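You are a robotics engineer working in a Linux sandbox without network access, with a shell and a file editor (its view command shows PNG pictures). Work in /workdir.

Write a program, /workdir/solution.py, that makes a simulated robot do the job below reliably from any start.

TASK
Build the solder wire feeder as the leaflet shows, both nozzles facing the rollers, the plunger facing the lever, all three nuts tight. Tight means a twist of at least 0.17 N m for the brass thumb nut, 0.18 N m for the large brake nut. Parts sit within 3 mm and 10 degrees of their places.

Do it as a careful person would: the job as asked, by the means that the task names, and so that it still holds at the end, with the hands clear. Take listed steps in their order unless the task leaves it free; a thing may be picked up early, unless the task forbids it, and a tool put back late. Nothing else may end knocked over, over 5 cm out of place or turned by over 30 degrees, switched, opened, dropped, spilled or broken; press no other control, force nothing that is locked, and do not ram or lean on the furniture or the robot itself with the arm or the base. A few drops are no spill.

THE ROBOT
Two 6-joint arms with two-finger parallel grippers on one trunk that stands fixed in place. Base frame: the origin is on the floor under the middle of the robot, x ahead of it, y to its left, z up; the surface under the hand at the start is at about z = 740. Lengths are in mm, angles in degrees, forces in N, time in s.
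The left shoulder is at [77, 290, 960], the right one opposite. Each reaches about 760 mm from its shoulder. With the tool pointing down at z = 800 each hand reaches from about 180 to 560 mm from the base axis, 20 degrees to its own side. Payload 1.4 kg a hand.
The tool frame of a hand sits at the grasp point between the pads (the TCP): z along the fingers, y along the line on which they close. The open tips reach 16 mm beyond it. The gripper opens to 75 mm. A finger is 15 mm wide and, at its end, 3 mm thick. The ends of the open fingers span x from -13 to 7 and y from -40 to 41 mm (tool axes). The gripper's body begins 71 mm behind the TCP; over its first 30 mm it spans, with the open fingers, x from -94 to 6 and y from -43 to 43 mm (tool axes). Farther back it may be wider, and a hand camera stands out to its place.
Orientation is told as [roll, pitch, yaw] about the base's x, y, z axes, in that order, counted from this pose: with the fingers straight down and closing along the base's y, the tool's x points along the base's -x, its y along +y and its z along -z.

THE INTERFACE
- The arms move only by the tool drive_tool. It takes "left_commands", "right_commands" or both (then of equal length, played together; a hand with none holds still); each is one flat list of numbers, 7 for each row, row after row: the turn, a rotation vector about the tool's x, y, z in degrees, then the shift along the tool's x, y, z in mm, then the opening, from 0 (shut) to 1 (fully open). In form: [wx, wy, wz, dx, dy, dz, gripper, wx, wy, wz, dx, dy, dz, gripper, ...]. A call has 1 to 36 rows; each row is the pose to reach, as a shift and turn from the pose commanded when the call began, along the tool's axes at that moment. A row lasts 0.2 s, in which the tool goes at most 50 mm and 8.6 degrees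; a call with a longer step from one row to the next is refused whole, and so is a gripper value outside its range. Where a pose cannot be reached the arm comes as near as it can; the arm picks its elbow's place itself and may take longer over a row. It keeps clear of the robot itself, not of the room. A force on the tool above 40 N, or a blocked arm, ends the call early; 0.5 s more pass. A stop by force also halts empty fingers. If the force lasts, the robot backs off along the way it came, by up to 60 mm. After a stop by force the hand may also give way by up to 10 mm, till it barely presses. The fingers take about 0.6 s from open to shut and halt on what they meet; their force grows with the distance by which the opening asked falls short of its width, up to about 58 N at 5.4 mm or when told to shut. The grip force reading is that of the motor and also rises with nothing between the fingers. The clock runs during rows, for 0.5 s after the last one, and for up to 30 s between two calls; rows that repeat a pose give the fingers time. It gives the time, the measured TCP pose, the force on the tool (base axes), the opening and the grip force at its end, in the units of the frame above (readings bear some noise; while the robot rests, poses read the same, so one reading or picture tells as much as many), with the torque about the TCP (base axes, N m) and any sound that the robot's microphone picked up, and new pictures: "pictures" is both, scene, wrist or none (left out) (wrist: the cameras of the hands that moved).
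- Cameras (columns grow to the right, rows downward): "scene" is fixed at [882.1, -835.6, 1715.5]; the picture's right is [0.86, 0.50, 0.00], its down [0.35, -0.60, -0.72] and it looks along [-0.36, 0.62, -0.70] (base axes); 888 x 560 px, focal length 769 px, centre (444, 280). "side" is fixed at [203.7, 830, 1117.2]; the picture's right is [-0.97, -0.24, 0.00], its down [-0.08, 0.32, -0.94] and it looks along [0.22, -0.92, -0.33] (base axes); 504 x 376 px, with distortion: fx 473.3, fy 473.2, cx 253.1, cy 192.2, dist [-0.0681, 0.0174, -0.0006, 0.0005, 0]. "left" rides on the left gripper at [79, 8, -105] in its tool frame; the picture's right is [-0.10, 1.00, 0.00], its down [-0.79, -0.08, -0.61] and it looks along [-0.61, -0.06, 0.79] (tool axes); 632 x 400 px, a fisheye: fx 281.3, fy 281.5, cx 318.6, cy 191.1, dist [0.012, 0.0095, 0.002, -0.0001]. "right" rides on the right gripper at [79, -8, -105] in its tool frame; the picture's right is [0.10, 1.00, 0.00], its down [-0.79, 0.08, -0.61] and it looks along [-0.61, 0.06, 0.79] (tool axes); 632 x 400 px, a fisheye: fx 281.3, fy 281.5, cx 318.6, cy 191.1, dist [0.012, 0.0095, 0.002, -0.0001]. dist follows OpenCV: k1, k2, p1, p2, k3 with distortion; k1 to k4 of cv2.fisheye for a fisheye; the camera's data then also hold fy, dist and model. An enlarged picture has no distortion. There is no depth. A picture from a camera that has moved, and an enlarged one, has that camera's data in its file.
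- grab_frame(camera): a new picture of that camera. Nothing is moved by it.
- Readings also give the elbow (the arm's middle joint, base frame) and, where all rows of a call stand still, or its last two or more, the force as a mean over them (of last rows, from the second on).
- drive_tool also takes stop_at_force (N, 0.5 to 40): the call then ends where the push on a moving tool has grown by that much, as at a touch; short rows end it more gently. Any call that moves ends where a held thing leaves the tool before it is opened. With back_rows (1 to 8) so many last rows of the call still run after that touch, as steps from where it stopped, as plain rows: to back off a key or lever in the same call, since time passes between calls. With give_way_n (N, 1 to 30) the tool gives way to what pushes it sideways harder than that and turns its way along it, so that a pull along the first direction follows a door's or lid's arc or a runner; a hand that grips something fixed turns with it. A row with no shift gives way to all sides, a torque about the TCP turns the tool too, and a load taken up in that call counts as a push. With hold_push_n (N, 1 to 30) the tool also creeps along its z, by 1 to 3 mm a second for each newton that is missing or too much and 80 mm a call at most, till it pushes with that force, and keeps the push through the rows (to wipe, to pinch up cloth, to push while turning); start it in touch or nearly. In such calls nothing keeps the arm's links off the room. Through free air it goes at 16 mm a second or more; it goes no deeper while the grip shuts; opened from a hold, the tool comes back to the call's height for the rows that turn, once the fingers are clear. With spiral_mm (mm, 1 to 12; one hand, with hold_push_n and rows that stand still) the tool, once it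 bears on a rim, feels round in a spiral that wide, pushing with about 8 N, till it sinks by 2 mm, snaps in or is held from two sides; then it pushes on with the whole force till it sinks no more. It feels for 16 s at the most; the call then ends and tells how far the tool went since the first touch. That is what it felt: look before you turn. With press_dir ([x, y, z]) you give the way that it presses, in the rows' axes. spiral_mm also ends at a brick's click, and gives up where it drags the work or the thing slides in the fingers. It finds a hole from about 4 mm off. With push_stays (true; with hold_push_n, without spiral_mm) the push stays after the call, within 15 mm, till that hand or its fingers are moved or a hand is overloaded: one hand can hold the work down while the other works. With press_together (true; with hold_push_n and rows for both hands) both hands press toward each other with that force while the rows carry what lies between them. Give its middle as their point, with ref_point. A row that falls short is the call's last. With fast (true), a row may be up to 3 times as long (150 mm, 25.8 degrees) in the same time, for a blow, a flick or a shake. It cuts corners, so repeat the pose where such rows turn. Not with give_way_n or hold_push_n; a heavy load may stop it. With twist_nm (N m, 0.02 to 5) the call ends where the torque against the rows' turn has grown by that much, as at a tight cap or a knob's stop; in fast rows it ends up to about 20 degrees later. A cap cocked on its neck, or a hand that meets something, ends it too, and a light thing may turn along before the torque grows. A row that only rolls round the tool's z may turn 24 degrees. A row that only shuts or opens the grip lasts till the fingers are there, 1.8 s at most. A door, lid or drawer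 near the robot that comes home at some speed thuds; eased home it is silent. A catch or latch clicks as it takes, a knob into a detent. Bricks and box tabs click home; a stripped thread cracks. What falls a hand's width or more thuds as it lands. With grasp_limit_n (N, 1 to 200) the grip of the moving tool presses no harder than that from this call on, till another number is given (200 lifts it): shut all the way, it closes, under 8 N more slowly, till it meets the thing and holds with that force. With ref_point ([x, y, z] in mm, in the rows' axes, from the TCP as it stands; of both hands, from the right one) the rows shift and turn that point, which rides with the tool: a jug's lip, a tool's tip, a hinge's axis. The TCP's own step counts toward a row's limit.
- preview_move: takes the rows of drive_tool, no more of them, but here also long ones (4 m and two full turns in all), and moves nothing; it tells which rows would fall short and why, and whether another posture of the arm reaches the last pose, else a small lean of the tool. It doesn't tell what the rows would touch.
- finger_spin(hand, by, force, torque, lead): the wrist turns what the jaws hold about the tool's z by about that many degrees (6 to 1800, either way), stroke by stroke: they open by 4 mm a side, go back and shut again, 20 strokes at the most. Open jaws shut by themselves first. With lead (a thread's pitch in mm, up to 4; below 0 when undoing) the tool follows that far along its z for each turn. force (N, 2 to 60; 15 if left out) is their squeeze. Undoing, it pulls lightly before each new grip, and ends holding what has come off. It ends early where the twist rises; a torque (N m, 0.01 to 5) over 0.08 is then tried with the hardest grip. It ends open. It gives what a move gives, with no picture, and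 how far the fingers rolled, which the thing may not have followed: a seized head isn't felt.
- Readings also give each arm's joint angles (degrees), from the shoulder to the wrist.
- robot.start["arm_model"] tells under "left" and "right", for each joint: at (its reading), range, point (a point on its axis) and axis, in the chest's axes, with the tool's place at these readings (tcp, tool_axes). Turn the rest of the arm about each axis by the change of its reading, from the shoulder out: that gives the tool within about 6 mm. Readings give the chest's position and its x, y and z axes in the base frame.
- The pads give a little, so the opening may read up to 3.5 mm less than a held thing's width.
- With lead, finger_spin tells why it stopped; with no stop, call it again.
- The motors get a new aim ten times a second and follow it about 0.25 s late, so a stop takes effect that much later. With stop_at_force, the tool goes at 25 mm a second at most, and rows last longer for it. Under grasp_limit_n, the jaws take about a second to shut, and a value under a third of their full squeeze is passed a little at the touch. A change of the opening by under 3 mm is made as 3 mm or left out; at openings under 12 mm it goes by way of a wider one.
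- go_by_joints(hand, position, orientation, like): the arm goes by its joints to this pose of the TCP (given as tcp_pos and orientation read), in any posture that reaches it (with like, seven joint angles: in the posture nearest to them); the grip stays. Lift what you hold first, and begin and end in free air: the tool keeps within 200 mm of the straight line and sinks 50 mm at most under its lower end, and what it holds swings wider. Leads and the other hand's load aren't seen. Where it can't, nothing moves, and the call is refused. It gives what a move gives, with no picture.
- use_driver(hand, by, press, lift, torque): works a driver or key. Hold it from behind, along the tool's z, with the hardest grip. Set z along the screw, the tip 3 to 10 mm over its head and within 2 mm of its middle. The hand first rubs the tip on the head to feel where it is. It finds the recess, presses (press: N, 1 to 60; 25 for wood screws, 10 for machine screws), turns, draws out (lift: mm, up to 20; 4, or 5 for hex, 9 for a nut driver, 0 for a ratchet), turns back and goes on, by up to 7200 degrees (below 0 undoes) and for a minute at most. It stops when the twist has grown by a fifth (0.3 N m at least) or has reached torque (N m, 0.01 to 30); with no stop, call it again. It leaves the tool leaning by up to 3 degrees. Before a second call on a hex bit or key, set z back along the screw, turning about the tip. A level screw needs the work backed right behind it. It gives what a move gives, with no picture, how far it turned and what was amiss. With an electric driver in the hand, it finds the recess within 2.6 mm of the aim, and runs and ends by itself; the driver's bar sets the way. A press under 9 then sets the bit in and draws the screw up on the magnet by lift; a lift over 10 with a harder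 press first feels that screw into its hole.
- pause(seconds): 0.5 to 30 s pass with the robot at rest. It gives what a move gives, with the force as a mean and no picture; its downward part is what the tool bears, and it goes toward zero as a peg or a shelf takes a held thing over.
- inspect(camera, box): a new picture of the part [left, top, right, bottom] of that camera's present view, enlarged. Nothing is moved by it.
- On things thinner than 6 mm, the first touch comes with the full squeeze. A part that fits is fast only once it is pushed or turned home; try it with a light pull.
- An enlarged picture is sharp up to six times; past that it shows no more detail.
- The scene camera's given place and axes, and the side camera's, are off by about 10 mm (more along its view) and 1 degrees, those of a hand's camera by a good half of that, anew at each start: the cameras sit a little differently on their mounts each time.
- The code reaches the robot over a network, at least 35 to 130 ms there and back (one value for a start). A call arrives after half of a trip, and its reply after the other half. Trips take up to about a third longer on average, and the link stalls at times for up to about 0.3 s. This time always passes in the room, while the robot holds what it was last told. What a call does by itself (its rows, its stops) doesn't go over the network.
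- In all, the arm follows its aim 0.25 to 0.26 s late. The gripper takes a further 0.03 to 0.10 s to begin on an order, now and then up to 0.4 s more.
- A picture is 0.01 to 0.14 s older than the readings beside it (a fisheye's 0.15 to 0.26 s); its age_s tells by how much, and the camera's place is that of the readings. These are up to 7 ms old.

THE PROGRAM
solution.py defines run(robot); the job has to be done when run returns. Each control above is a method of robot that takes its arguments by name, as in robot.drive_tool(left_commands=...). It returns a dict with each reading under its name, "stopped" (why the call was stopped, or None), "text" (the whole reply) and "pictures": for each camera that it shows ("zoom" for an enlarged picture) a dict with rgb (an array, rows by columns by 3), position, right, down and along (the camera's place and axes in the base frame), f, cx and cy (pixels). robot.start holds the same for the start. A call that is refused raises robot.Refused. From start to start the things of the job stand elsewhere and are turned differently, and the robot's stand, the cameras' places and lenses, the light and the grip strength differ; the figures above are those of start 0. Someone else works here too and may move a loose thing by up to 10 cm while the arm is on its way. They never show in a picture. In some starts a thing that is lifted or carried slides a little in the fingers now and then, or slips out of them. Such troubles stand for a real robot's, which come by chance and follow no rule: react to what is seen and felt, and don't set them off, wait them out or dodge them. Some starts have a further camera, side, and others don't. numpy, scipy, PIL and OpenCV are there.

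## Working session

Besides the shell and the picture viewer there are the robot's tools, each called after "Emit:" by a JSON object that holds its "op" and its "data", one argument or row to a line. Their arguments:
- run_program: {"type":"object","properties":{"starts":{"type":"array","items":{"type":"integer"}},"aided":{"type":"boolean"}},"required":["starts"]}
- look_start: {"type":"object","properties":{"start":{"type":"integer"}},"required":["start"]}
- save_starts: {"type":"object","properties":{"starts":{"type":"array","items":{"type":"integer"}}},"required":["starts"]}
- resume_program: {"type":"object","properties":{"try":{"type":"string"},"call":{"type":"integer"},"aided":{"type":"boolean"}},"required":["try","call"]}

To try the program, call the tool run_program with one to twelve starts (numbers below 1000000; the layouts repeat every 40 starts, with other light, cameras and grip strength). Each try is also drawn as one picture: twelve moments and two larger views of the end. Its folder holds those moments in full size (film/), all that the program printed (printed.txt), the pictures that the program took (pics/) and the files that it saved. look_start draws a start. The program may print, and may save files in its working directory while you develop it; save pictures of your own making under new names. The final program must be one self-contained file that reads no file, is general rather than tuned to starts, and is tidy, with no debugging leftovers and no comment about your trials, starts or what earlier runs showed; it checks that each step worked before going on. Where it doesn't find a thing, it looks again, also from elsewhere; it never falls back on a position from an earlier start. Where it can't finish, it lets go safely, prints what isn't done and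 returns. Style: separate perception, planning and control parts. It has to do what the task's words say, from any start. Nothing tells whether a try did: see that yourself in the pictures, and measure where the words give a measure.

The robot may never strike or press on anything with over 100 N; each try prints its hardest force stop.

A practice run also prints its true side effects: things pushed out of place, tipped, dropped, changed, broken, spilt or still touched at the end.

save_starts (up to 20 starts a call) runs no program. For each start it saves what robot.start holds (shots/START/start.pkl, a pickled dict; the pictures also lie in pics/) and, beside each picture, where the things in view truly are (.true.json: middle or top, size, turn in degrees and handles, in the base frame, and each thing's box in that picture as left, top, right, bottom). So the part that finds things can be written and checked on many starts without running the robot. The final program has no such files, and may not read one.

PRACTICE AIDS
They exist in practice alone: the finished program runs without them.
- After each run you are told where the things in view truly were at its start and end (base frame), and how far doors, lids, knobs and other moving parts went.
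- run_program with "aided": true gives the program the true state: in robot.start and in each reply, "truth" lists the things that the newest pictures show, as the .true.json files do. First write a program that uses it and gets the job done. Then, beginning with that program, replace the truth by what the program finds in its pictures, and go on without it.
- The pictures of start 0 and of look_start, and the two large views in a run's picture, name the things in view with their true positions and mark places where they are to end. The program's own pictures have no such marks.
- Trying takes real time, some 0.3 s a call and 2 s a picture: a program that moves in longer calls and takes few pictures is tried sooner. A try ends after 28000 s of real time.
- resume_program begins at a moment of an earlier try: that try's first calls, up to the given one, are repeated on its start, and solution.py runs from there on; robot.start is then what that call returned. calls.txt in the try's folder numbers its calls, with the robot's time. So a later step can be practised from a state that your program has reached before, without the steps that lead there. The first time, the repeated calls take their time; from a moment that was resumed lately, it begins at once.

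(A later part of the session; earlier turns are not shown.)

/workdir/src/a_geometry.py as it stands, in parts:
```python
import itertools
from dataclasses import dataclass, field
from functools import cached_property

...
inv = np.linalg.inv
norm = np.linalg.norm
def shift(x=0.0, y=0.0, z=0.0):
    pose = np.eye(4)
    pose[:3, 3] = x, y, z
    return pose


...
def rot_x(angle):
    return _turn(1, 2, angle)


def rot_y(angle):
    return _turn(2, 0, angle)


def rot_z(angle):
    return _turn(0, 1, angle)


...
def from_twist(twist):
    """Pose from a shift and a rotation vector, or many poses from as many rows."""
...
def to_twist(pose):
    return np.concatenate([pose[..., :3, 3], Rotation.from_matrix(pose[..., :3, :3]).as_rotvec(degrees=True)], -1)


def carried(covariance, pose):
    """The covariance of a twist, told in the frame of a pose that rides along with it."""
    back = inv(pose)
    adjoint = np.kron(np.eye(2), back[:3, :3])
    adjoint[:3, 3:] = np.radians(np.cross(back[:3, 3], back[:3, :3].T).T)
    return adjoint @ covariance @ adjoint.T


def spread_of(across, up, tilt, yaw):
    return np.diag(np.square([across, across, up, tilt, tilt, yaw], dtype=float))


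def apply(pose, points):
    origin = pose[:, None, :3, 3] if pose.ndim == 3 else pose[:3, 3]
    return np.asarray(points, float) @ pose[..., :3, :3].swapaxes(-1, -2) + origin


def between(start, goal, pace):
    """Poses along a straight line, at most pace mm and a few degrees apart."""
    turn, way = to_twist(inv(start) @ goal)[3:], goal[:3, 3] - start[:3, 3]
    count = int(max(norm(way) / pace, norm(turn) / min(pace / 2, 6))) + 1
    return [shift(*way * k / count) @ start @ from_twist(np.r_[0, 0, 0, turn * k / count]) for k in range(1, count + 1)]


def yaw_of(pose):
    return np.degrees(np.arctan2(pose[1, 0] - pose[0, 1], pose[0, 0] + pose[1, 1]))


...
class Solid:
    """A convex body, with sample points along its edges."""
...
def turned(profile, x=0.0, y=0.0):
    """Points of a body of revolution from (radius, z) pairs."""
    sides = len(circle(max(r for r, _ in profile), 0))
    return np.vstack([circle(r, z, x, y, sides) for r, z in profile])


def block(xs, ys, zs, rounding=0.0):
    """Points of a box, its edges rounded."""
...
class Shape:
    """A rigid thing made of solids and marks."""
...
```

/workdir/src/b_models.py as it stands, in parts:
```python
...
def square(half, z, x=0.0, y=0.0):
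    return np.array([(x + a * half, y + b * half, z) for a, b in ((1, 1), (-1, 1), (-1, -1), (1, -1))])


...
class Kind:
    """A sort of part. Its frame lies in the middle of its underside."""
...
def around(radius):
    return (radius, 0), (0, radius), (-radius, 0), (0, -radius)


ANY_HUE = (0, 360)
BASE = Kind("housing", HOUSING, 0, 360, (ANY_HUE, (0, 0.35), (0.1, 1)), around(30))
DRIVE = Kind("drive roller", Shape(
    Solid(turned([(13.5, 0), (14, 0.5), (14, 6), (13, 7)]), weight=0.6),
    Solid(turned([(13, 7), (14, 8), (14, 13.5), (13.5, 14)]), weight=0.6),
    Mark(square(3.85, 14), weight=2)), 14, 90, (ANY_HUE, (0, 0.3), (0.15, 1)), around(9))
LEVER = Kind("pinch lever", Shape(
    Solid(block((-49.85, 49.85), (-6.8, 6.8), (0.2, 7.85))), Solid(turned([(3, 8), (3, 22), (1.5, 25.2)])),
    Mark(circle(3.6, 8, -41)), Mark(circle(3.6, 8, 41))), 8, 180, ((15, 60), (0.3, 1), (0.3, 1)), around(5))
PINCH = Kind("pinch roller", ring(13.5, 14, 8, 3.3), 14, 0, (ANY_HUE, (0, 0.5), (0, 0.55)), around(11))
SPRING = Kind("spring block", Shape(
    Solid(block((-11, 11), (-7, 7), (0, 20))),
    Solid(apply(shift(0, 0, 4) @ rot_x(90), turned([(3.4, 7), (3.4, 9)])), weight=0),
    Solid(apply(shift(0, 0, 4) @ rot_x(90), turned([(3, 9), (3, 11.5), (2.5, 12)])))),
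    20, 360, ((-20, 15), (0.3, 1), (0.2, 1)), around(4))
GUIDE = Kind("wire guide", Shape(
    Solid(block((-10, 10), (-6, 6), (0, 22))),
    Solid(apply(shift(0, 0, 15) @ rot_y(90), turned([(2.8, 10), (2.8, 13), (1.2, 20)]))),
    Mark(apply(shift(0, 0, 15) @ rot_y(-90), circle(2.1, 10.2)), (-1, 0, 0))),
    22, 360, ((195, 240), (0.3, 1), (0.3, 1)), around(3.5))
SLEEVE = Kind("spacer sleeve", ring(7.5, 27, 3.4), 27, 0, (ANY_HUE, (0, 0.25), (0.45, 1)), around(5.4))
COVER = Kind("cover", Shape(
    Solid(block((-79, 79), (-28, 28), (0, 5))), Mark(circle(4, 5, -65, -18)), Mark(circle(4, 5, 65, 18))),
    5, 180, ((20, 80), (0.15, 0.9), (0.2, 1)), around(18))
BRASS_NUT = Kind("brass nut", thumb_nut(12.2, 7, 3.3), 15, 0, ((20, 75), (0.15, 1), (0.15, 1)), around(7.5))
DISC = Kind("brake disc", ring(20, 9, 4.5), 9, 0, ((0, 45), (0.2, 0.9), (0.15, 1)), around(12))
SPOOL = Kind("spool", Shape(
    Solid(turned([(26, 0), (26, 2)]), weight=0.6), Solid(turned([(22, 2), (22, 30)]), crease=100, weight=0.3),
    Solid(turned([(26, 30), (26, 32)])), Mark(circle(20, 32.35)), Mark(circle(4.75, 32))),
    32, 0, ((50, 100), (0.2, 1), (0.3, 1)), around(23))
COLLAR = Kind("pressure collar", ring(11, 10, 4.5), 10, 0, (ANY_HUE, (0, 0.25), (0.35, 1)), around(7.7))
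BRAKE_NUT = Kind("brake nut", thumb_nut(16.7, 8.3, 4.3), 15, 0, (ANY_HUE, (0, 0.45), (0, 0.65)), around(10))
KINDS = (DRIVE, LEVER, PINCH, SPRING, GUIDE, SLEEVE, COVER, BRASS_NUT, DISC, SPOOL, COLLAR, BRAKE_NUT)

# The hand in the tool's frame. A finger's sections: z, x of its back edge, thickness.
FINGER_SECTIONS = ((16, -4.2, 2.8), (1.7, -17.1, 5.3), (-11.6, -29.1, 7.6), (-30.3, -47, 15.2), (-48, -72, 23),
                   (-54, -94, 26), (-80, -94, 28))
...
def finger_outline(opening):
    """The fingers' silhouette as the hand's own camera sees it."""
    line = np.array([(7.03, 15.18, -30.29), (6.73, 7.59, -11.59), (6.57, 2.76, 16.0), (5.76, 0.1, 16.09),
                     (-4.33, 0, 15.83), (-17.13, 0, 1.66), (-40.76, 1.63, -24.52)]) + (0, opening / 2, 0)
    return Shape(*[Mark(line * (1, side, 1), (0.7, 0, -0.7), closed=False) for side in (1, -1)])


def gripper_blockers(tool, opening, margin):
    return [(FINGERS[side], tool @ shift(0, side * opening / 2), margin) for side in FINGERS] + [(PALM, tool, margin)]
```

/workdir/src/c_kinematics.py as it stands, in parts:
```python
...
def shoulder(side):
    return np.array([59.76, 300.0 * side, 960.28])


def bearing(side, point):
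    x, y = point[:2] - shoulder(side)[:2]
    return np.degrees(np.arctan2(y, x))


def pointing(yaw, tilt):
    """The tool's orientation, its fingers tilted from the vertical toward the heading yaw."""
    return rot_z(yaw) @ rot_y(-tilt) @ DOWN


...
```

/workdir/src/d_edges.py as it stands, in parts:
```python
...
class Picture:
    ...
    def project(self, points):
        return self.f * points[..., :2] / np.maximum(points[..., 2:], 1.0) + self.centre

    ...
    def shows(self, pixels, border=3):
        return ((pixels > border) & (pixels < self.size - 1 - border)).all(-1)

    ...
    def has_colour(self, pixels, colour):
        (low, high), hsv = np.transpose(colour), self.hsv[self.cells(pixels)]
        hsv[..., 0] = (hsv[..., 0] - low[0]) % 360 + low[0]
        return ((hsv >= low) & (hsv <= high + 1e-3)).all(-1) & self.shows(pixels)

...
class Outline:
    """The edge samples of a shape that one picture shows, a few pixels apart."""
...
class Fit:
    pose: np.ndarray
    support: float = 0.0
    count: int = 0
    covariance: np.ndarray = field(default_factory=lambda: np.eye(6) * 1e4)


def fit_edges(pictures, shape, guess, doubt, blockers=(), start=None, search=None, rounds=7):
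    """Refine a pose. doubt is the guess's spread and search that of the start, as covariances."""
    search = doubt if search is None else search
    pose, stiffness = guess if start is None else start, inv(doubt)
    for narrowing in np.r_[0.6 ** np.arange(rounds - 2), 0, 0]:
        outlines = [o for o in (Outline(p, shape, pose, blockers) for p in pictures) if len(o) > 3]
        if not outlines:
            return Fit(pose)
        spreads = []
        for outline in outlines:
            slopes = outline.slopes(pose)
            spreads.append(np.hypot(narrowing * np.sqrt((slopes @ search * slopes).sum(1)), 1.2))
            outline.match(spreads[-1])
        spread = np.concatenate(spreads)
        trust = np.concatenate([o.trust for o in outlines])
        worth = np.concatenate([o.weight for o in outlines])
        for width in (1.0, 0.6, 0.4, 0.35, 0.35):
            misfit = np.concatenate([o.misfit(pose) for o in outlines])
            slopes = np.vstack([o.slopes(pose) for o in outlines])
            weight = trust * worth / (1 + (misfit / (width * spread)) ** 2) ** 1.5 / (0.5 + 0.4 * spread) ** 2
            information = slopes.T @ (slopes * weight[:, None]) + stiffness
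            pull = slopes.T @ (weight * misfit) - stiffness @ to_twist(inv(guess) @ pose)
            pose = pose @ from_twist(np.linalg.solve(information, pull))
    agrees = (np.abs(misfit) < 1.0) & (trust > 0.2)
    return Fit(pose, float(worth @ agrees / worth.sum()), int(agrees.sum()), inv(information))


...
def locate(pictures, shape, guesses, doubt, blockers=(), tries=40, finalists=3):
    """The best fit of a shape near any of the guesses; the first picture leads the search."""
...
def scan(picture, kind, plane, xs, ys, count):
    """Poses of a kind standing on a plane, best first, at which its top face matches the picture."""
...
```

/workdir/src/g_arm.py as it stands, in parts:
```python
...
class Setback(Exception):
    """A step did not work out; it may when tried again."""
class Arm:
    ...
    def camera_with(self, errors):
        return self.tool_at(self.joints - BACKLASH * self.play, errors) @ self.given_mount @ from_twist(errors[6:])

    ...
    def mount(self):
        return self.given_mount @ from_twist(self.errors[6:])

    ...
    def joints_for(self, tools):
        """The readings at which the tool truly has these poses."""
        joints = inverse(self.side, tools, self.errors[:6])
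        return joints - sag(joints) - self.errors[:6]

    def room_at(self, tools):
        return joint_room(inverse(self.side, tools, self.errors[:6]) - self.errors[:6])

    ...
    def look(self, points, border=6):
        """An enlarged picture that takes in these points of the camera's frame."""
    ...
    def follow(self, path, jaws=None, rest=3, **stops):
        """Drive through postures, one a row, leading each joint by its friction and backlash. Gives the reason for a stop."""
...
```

View /workdir/dev/m.png

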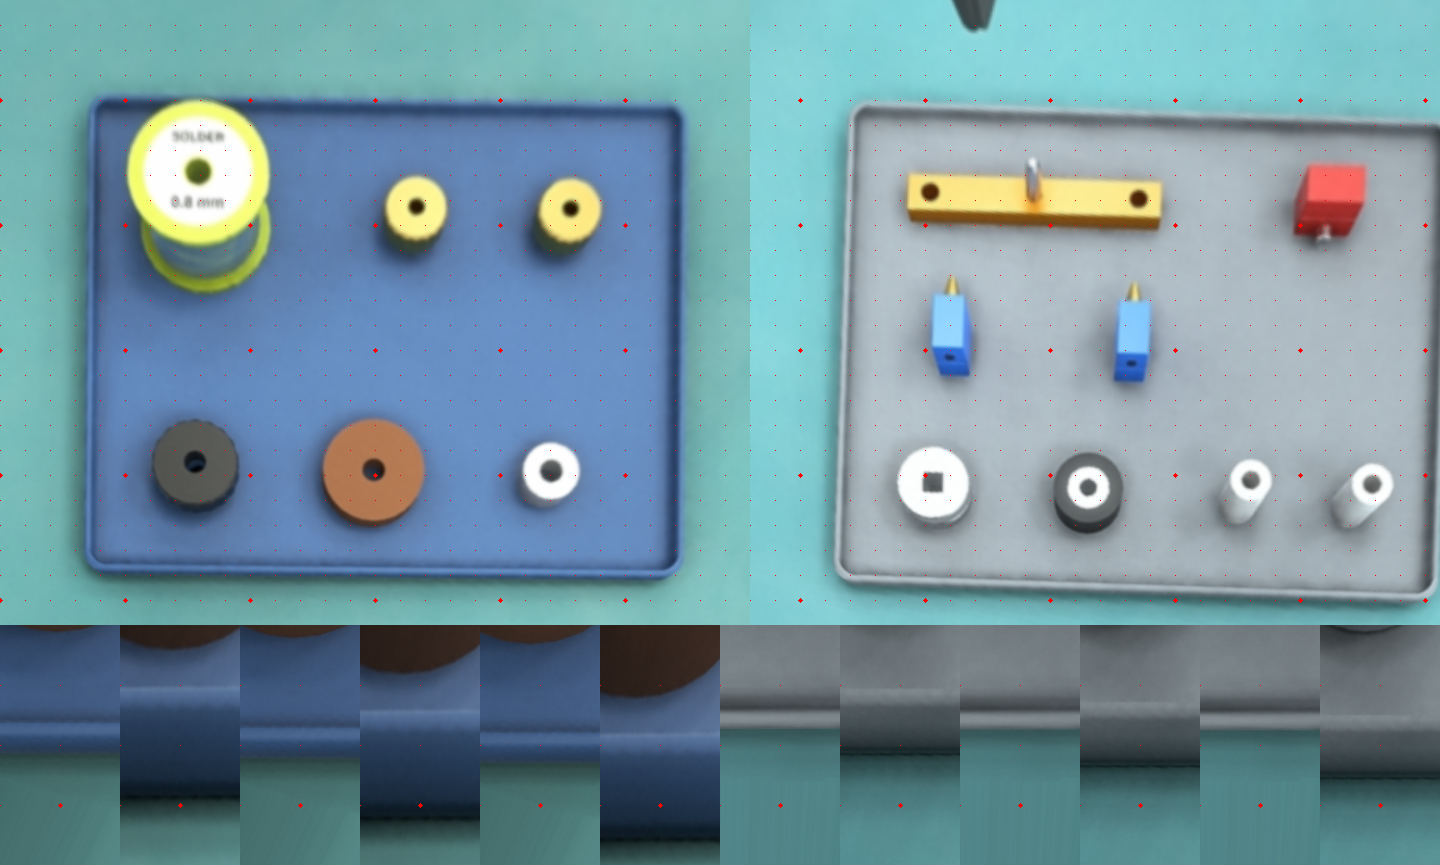

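```bash
cd /workdir && python3 - <<'EOF'
s=open('src/b_models.py').read()
s=s.replace('''KINDS = (DRIVE, LEVER, PINCH, SPRING, GUIDE, SLEEVE, COVER, BRASS_NUT, DISC, SPOOL, COLLAR, BRAKE_NUT)
''','''TRAY = Kind("tray", Shape(
    Solid(np.vstack([turned([(8, 0.5), (8, 9)], x, y) for x in (-111, 111) for y in (-86, 86)]), crease=100)),
    9, 180, (ANY_HUE, (0, 1), (0, 1)), around(50))

TABLE, TRAY_FLOOR, COVER_RESTS, DECK = 740.0, 744.0, 752.0, 774.0


@dataclass(eq=False)
class Step:
    """One part of the leaflet."""
    kind: Kind
    seat: np.ndarray            # its place in the housing's frame
    entry: float                # how far above that it meets the tips of its pins
    pitch: float = 0.0          # of the thread, for a nut


LEAFLET = (
    Step(DRIVE, shift(40, -14.5, 8), 17),
    Step(LEVER, shift(40, 14.5, 0), 14),
    Step(SPRING, shift(2, 35, 0), 9),
    Step(PINCH, shift(40, 14.5, 8), 17),
    Step(GUIDE, shift(6, 0, 0), 9),
    Step(GUIDE, shift(74, 0, 0) @ rot_z(180), 9),
    Step(SLEEVE, shift(-24, -18, 0), 40),
    Step(SLEEVE, shift(106, 18, 0), 40),
    Step(COVER, shift(41, 0, 27), 13),
    Step(BRASS_NUT, shift(-24, -18, 32), 8, 1.0),
    Step(BRASS_NUT, shift(106, 18, 32), 8, 1.0),
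    Step(DISC, shift(-88, 20, 0), 60),
    Step(SPOOL, shift(-88, 20, 9), 51),
    Step(COLLAR, shift(-88, 20, 41), 19),
    Step(BRAKE_NUT, shift(-88, 20, 51), 9, 1.25),
)
''')
open('src/b_models.py','w').write(s)
s=open('src/d_edges.py').read()
s=s.replace('''    covariance: np.ndarray = field(default_factory=lambda: np.eye(6) * 1e4)
''','''    information: np.ndarray = None      # what the pictures alone tell about a twist from the pose,
    pull: np.ndarray = None             # as a quadratic and a linear term
''').replace('''    support: float = 0.0
    count: int = 0
''','''    support: float = 0.0                # share of the expected edges that were found
    count: int = 0
''').replace('''            information = slopes.T @ (slopes * weight[:, None]) + stiffness
            pull = slopes.T @ (weight * misfit) - stiffness @ to_twist(inv(guess) @ pose)
            pose = pose @ from_twist(np.linalg.solve(information, pull))
''','''            information, pull = slopes.T @ (slopes * weight[:, None]), slopes.T @ (weight * misfit)
            change = np.linalg.solve(information + stiffness, pull - stiffness @ to_twist(inv(guess) @ pose))
            pose = pose @ from_twist(change)
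''').replace("int(agrees.sum()), inv(information))","int(agrees.sum()), information, pull - information @ change)")
open('src/d_edges.py','w').write(s)
EOF
cat > src/e_world.py <<'EOF'
# =============================================================================
# Perception: where the things are, and how the arms' readings err
# =============================================================================

WORKSPACE = (170, 790), (-620, 620)


class Thing:
    def __init__(self, kind, slot):
        self.kind = kind
        self.slot = slot        # its x, y, z and yaw in the world's state
        self.known = False
        self.seat = None        # its pose on the housing, once it is fitted


class World:
    """A Kalman filter over the things' places and each arm's joint offsets and camera mount."""

    ARM_SPREAD = (0.8, 0.8, 0.8, 2.5, 2.5, 2.5, 3, 3, 6, 0.5, 0.5, 0.5)

    def __init__(self, arms):
        kinds = [BASE, TRAY, TRAY] + [step.kind for step in LEAFLET]
        self.arms = arms
        self.things = [Thing(kind, 12 * len(arms) + 4 * k + np.arange(4)) for k, kind in enumerate(kinds)]
        self.housing, self.trays, self.parts = self.things[0], self.things[1:3], self.things[3:]
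        self.covariance = np.diag(np.square(self.ARM_SPREAD * len(arms) + (0.0,) * 4 * len(kinds)))
        self.state = np.zeros(len(self.covariance))
        for k, arm in enumerate(arms):
            arm.errors = self.state[12 * k:12 * k + 12]
        self.cover_rests = None
        self.ground = np.stack(np.meshgrid(*[np.arange(*span, 5.0) for span in WORKSPACE], TABLE), -1)[:, :, 0]
        self.bare = np.zeros(self.ground.shape[:2], bool)

    def pose(self, thing, state=None):
        if thing.seat is not None:
            return self.pose(self.housing, state) @ thing.seat
        x, y, z, yaw = (self.state if state is None else state)[thing.slot]
        return shift(x, y, z) @ rot_z(yaw)

    def put(self, thing, pose, across, up, yaw):
        """Set a thing's place anew, with its spread."""
        thing.known, thing.seat = True, None
        self.state[thing.slot] = *pose[:3, 3], yaw_of(pose)
        self.covariance[thing.slot] = self.covariance[:, thing.slot] = 0
        self.loosen(thing, across, up, yaw)

    def loosen(self, thing, across, up, yaw):
        self.covariance[thing.slot, thing.slot] += np.square([across, across, up, yaw])

    def standing(self):
        return [thing for thing in self.things if thing.known and all(arm.held is not thing for arm in self.arms)]

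    def blockers(self, arm, subject, housing=None):
        """All that can hide the subject from the arm's camera; housing is its pose there, if just seen."""
        view, tool = inv(arm.camera), inv(arm.mount)
        housing = view @ self.pose(self.housing) if housing is None else housing
        found = gripper_blockers(tool, arm.opening, 0.6 if subject is arm.held else 1.2)
        if arm.held not in (None, subject):
            found.append((arm.held.kind.shape, tool @ arm.grasp, 1.5))
        for thing in self.standing():
            if thing is not subject and thing.kind is not TRAY:
                pose = view @ self.pose(thing) if thing.seat is None else housing @ thing.seat
                found.append((thing.kind.shape, pose, 1.0 if subject is self.housing else -0.7))
        return found

    def _expect(self, predict):
        """A pose that follows from the state, its slopes and its covariance."""
        guess = predict(self.state)
        slopes = to_twist(inv(guess) @ [predict(self.state + step) for step in 0.01 * np.eye(len(self.state))]).T / 0.01
        return guess, slopes, slopes @ self.covariance @ slopes.T

    def _learn(self, predict, fit, noise):
        guess, slopes, spread = self._expect(predict)
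        gain = self.covariance @ slopes.T @ inv(np.eye(6) + fit.information @ (spread + noise))
        self.state += gain @ (fit.information @ to_twist(inv(guess) @ fit.pose) + fit.pull)
        self.covariance -= gain @ fit.information @ slopes @ self.covariance
        self.covariance = (self.covariance + self.covariance.T) / 2 + 1e-4 * np.eye(len(self.state))

    def _seen_by(self, arm, thing):
        return lambda state: inv(arm.camera_with(state[12 * self.arms.index(arm):][:12])) @ self.pose(thing, state)

    def _noise(self, thing, pose):
        own = spread_of(0.6, 0.6, 0.15, 0.15) if thing is self.housing else spread_of(1.2, 1.2, 1.0, 1.0)
        return own + carried(spread_of(0.2, 0.004 * norm(pose[:3, 3]), 0.1, 0.1), pose)

    def sight_fingers(self, arm):
        """Learn from the fingers' outline how the camera sits on the hand."""
        def predict(state):
            return inv(arm.given_mount @ from_twist(state[12 * self.arms.index(arm):][6:12]))

        shape = finger_outline(arm.opening)
        guess, _, spread = self._expect(predict)
        fit = locate([arm.look(apply(guess, shape.points))], shape, [guess], 1.5 * spread, tries=300)
        if fit.support > 0.7:
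            self._learn(predict, fit, spread_of(0.1, 0.1, 0.1, 0.1))
        return fit.support > 0.7

    def sight(self, arm, thing):
        """Look at a thing where it is expected. Gives its pose as this arm sees it now, or None."""
        predict, shape, picture = self._seen_by(arm, thing), thing.kind.shape, None
        for across, yaw, tries in ((0.2, 0.1, 8), (6, 4, 200)) if thing is self.housing else ((1, 2, 20), (5, 12, 150)):
            self.loosen(thing, across, 0, yaw)
            guess, _, spread = self._expect(predict)
            picture = picture or arm.look(apply(guess, shape.points), 22)
            doubt = 2 * (spread + self._noise(thing, guess))
            fit = locate([picture], shape, [guess], doubt, self.blockers(arm, thing), tries)
            if fit.support > (0.72 if tries < 100 else 0.6) and fit.count > 40:
                self._learn(predict, fit, self._noise(thing, guess))
                return arm.camera @ fit.pose
        return None

    def sight_held(self, arm, doubt):
        """Measure how the held part sits in the fingers. Gives the picture, or None if it is not seen."""
        shape, guess = arm.held.kind.shape, inv(arm.mount) @ arm.grasp
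        picture = arm.look(apply(guess, shape.points), 28)
        for spread, tries in ((doubt, 12), ((4, 0.7, 4, 2, 12, 3), 200)):
            middle = shift(*-apply(arm.grasp, (0, 0, arm.held.kind.top))) @ arm.grasp
            spread = carried(np.diag(np.square(spread)), middle) + spread_of(0, 0, 0, spread[4])
            fit = locate([picture], shape, [guess], spread, self.blockers(arm, arm.held), tries)
            if fit.support > (0.7 if tries < 100 else 0.55) and fit.count > 40:
                arm.grasp = arm.mount @ fit.pose
                return picture
        return None

    def sight_seated(self, arm, thing, seat, rise=3.0):
        """A part's pose on the housing, looked for at its seat and above it; None if it is not there."""
        housing = self.sight(arm, self.housing)
        if housing is None:
            return None
        housing, shape = inv(arm.camera) @ housing, thing.kind.shape
        guesses = [housing @ seat @ shift(z=z) for z in np.arange(0, rise, 4.0)]
        picture = arm.look(np.vstack([apply(guess, shape.points) for guess in guesses]), 14)
        fit = locate([picture], shape, guesses, spread_of(0.7, 2, 1.5, 2), self.blockers(arm, thing, housing), 25)
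        return inv(housing) @ fit.pose if fit.support > 0.55 and fit.count > 30 else None

    def discover(self, arm, picture, wanted):
        """Search a picture for the wanted things, and check each find in a closer one."""
        for kind in dict.fromkeys(thing.kind for thing in wanted):
            floor = {BASE: DECK, TRAY: TABLE, COVER: COVER_RESTS}.get(kind, TRAY_FLOOR)
            plane = inv(arm.camera) @ shift(z=floor)
            for place in scan(picture, kind, plane, *WORKSPACE, 8):
                missing = [thing for thing in wanted if thing.kind is kind and not thing.known]
                if missing:
                    x, y = (arm.camera @ plane @ place)[:2, 3]
                    self._confirm(arm, picture, missing[0], shift(x, y, floor) @ rot_z(yaw_of(place)))

    def _confirm(self, arm, picture, thing, place):
        kind, predict = thing.kind, self._seen_by(arm, thing)
        rivals = [other for other in self.standing() if other in (self.trays if kind is TRAY else self.parts)]
        if any(norm(self.pose(other)[:2, 3] - place[:2, 3]) < (150 if kind is TRAY else 13) for other in rivals):
            return
        self.put(thing, place, 8, 0.3 if kind in (BASE, TRAY) else 6 if kind is COVER else 2, 5)
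        thing.known = False
        guess, _, spread = self._expect(predict)
        doubt, blockers = 1.5 * (spread + self._noise(thing, guess)), self.blockers(arm, thing)
        turns = rot_z(np.array({360: (0, 180), 90: (0, 18, 36, 54, 72)}.get(kind.symmetry, (0,))))
        fit = locate([picture], kind.shape, guess @ turns, doubt, blockers, 200 if kind is BASE else 30)
        if fit.support < 0.5:
            return
        closer = arm.look(apply(fit.pose, kind.shape.points), 12)
        fit = locate([closer], kind.shape, fit.pose @ turns, doubt / 2, blockers, 100 if kind is BASE else 30)
        spots = closer.project(apply(fit.pose, [(*spot, kind.top) for spot in kind.spots]))
        whole = len(Outline(closer, kind.shape, fit.pose))
        if fit.support > 0.68 and fit.count > max(0.5 * whole, 30) and closer.has_colour(spots, kind.colour).any():
            thing.known = True
            self.state[thing.slot[3]] += yaw_of(inv(guess) @ fit.pose)
            self.loosen(thing, 100, 0, 30)
            self._learn(predict, fit, 4 * self._noise(thing, guess))
            if kind is COVER and self.cover_rests is None:
                self.cover_rests = self.pose(thing)

    def map_ground(self, arm, picture):
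        """Note where the picture shows the table's own colour."""
        pixels = picture.project(apply(inv(arm.camera), self.ground))
        shown = picture.shows(pixels)
        for thing in self.standing():
            local = apply(inv(self.pose(thing)), self.ground)[..., :2]
            shown &= (np.abs(local) > thing.kind.shape.points[:, :2].max(0)).any(-1)
        if shown.any():
            colours = picture.colours(pixels) + 1
            tint = colours / colours.sum(-1, keepdims=True)
            self.bare |= shown & (norm(tint - np.median(tint[shown], axis=0), axis=-1) < 0.045)
EOF
cat > src/f_planning.py <<'EOF'
# =============================================================================
# Planning: views, grips, and the way of a part to its seat
# =============================================================================

CRUISE = DECK + 85          # height of the fingertips, or of what they hold, on the way
TILTS = (0, 10, 20, 30, 38, 46)
FINGERTIP = np.array([2.0, 0.0, 16.0])


def view_pose(arm, point, distance, turn=0.0):
    """A tool pose from which the camera sees a point clear of the fingers, as steeply as the arm allows."""
    target = apply(arm.mount, distance * np.array([0, -0.32, 0.947]))
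    for tilt in (0, 8, 16, 24, 32, 40):
        tool = shift(*point) @ pointing(bearing(arm.side, point) + turn, tilt) @ shift(*-target)
        tool[0, 3], tool[2, 3] = max(tool[0, 3], 230), max(tool[2, 3], CRUISE + 20)
        if arm.room_at(tool) > 1 and tool[0, 3] < 500:
            break
    return tool


def park_pose(arm):
    return shift(*shoulder(arm.side)) @ rot_z(50 * arm.side) @ shift(260, 0, 20) @ DOWN


@cache
def hand_points(opening):
    """Points on the fingers' ends, and on the rest of the hand."""
    levels, backs, thicknesses = np.array(FINGER_SECTIONS)[::-1].T

    def finger(heights, step):
        return [(x, side * (opening / 2 + share * np.interp(z, levels, thicknesses)), z)
                for z in heights for back in [np.interp(z, levels, backs)]
                for x in np.linspace(back, 6.7, int((6.7 - back) / step) + 2) for share in (0.3, 1) for side in (1, -1)]

    palm = itertools.product(range(-94, 7, 12), range(-48, 49, 12), [-66])
    camera = itertools.product((68, 80, 92, 104), range(-24, 25, 12), (-132, -96))
    return np.array(finger(np.arange(16, -12, -3.0), 4)), np.array([*finger(range(-14, -60, -8), 10), *palm, *camera])


class Terrain:
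    """A map of heights. Beyond the known things, where the leaflet stands, it rises steeply."""

    CORNER = np.array([0, -800])

    def __init__(self, world, without=None):
        patches = []
        if world.cover_rests is not None:
            patches.append((COVER_RESTS, apply(world.cover_rests, block((-52, 52), (-22, 22), (0, 1)))))
        for thing in world.standing():
            solids = [apply(world.pose(thing), solid.points) for solid in thing.kind.shape.solids]
            patches += [(TABLE if thing is without else points[:, 2].max(), points) for points in solids]
        beyond = np.ones((1600, 1000), np.uint8)
        self._fill(beyond, np.vstack([block((0, 400), (-800, 800), (0, 1))] + [points for _, points in patches]), 0)
        heights = TABLE + 2 * np.maximum(cv2.distanceTransform(beyond, cv2.DIST_L2, 5) - 22, 0)
        floors = [apply(world.pose(tray), block((-113, 113), (-88, 88), (0, 1))) for tray in world.trays if tray.known]
        for top, points in sorted(patches, key=lambda patch: patch[0]):
            while floors and top > TABLE + TRAY.top + 1.5:
                self._fill(heights, floors.pop(), TRAY_FLOOR)
            self._fill(heights, points, top)
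        self.tight, self.roomy = (cv2.dilate(heights, cv2.getStructuringElement(cv2.MORPH_ELLIPSE, (size, size)))
                                  for size in (3, 13))

    def _cells(self, points):
        return np.clip(np.rint(points[..., :2] - self.CORNER), 0, (999, 1599)).astype(np.int32)

    def _fill(self, layer, points, value):
        cv2.fillConvexPoly(layer, cv2.convexHull(self._cells(points)), float(value))

    def headroom(self, layer, points):
        cells = self._cells(points)
        return (points[..., 2] - layer[cells[..., 1], cells[..., 0]]).min(-1)

    def hand_cost(self, tools, opening):
        """Nothing for a hand well clear of all, a little for a tight spot, infinite for a collision."""
        ends, rest = hand_points(opening)
        costs = [np.zeros(0)]
        for first in range(0, len(tools), 1000):
            low, high = (apply(tools[first:first + 1000], points) for points in (ends, rest))
            free = (self.headroom(self.tight, low) > 0.4) & (self.headroom(self.roomy, high) > 4)
            costs.append(np.where(free, np.clip(0.1 * (1 - self.headroom(self.roomy, low)), 0, 0.5), np.inf))
        return np.concatenate(costs)


@dataclass(eq=False)
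class Grip:
    tool: np.ndarray            # in the part's frame
    width: float
    cost: float


def grips(width, tip, yaws=(0,), x=0.0, cost=0.0):
    """Grips of one width, the fingertips at a height on the part, with every tilt of the hand."""
    return [Grip(rot_z(yaw) @ shift(x, 0, tip + 4.6 * np.sin(np.radians(tilt))) @ pointing(0, tilt) @ shift(*-FINGERTIP),
                 width, cost + ((tilt - 8) / 36) ** 2) for yaw in yaws for tilt in TILTS]


GRIPS = {
    DRIVE: grips(28, 2.5, range(0, 90, 15)),
    LEVER: grips(13.6, 2) + grips(6, 10.5, range(0, 180, 15), cost=0.5),
    SPRING: grips(14, 10.5, (0, 180)) + grips(22, 10.5, (90, 270), cost=0.1),
    PINCH: grips(27, 2.5),
    GUIDE: grips(12, 10.5, (0, 180)) + grips(12, 13, (0, 180), cost=0.1) + grips(12, 15, (0, 180), cost=0.2),
    SLEEVE: grips(15, 11),
    COVER: [grip for x in (0, -20, -62) for tip in (-4, 0.8) for grip in grips(56, tip, x=x, cost=0.1 * tip + 0.4 - x / 120)],
    BRASS_NUT: grips(25, 5),
    DISC: grips(40, 2),
    SPOOL: grips(52, 18),
    COLLAR: grips(22, 2),
    BRAKE_NUT: grips(34, 5),
}


def posture_cost(arm, terrain, tools, opening):
    """How awkward each tool pose is, with the way straight up from it; infinite where it cannot be had."""
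    lifted = tools.copy()
    lifted[:, 2, 3] = np.maximum(tools[:, 2, 3] + 30, (tools[:, 2, 3] > DECK + 10) * (DECK + 88))
    room = np.minimum(arm.room_at(tools), arm.room_at(lifted))
    cost = 0.8 * np.clip(1 - room / 14, 0, 1) ** 2 + 0.2 * (arm.joints_for(tools)[:, 5] / 100) ** 2
    cost[room < 2] = np.inf
    cost[room >= 2] += terrain.hand_cost(tools[room >= 2], opening)
    return cost


def likenesses(kind):
    """The turns that leave a part the same."""
    return rot_z(np.arange(0, 360, kind.symmetry or 10))


def resting_places(world, terrain, thing):
    """Poses on the bare table and in the trays where a part can be set down to be taken anew."""
    kind = thing.kind
    room = cv2.distanceTransform(world.bare.astype(np.uint8), cv2.DIST_L2, 3) * 5
    spots = [spot for spot in world.ground[::8, ::8][room[::8, ::8] > 35] if 220 < spot[0] < 520 and abs(spot[1]) < 260]
    for tray in world.trays:
        if tray.known:
            spots += [(*apply(world.pose(tray), (x, y, 0))[:2], TRAY_FLOOR) for x in (-60, 0, 60) for y in (-45, 0, 45)]
    yaws = np.arange(0, kind.symmetry or 1, 30 if kind is not COVER else 15)
    places = np.array([shift(*spot) @ rot_z(yaw) for spot in spots for yaw in yaws]).reshape(-1, 4, 4)
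    size = kind.shape.points[:, :2].max(0) + 8
    floor = np.array(list(itertools.product(*[np.linspace(-s, s, int(s / 4) + 2) for s in size], [1.0])))
    return places[terrain.headroom(terrain.roomy, apply(places, floor)) > 0]


@dataclass(eq=False)
class Leg:
    """One carry of a part. Of the part's like poses, start and end are those that suit the grip."""
    arm: "Arm"
    grip: Grip
    start: np.ndarray
    end: np.ndarray
    final: bool
    cost: float


def plan_leg(world, thing, step):
    """The first carry on the cheapest way of a part to its seat, by way of resting places if need be."""
    terrain, turns = Terrain(world, thing), likenesses(thing.kind)
    options = list(itertools.product(world.arms, GRIPS[thing.kind]))
    ends = np.array([world.pose(thing), world.pose(world.housing) @ step.seat])
    leg = None
    for staged in (False, True):
        places = np.vstack([ends, resting_places(world, terrain, thing)]) if staged else ends
        poses = (places[:, None] @ turns).reshape(-1, 4, 4)
        costs = np.array([posture_cost(arm, terrain, poses @ grip.tool, grip.width + 7) + grip.cost / 2 + 1
                          for arm, grip in options]).reshape(len(options), len(places), len(turns))
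        best = costs.min(2)
        if step.pitch:
            best[:, 1] += 30 / (np.isfinite(costs[:, 1]).sum(1) + 0.1)
        to_go = np.where(np.arange(len(places)) == 1, 0, np.inf)
        for _ in range(3):
            to_go[2:] = (best + (best + to_go).min(1)[:, None]).min(0)[2:]
        total = best[:, :1] + best + to_go
        option, place = np.unravel_index(total.argmin(), total.shape)
        if np.isfinite(total.min()):
            start, end = (places[k] @ turns[costs[option, k].argmin()] for k in (0, place))
            leg = Leg(*options[option], start, end, place == 1, total.min())
            if leg.cost < 4:
                break
    return leg


def swing(side, start, goal):
    """Tool poses along an arc about the shoulder, the hand turning evenly."""
    def coordinates(tool):
        x, y, z = apply(tool, np.negative(HAND)) - shoulder(side)
        heading = np.degrees(np.arctan2(y, x))
        return np.r_[heading, np.hypot(x, y), z, Rotation.from_matrix((rot_z(-heading) @ tool @ DOWN)[:3, :3]).as_euler("xyz", True)]

    def pose(heading, out, z, roll, pitch, yaw):
        return (shift(*shoulder(side)) @ rot_z(heading) @ shift(out, 0, z)
                @ rot_z(yaw) @ rot_y(pitch) @ rot_x(roll) @ DOWN @ shift(*HAND))

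    first, last = coordinates(start), coordinates(goal)
    rough = np.array([pose(*row) for row in np.linspace(first, last, 11)])
    steps = to_twist(inv(rough[:-1]) @ rough[1:])
    count = int(10 * max(norm(steps[:, :3], axis=1).max() / 35, norm(steps[:, 3:], axis=1).max() / 6.3)) + 1
    return [pose(*row) for row in np.linspace(first, last, count + 1)[1:]]
EOF
sed -i 's/from functools import cached_property/from functools import cache, cached_property/; s/from dataclasses import dataclass, field/from dataclasses import dataclass/' src/a_geometry.py
cat >> src/g_arm.py <<'EOF'

    def underside(self, tool):
        """Height of the lowest point of the fingers and of what they hold."""
        points = [FINGERTIP] if self.held is None else apply(self.grasp, self.held.kind.shape.points)
        return apply(tool, points)[:, 2].min()

    def travel(self, goal, **options):
        """Go up, swing over and come down to a pose."""
        tool = self.tool
        up, over = (shift(z=max(CRUISE - self.underside(pose), 0)) @ pose for pose in (tool, goal))
        tools = between(tool, up, 18) + swing(self.side, up, over) + between(over, goal, 18)
        stopped = self.follow(self.joints_for(np.array(tools)), **options)
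        if stopped:
            raise Setback(f"the {self.name} arm was stopped on its way: {stopped}")
EOF
```

```text
(no output)
```

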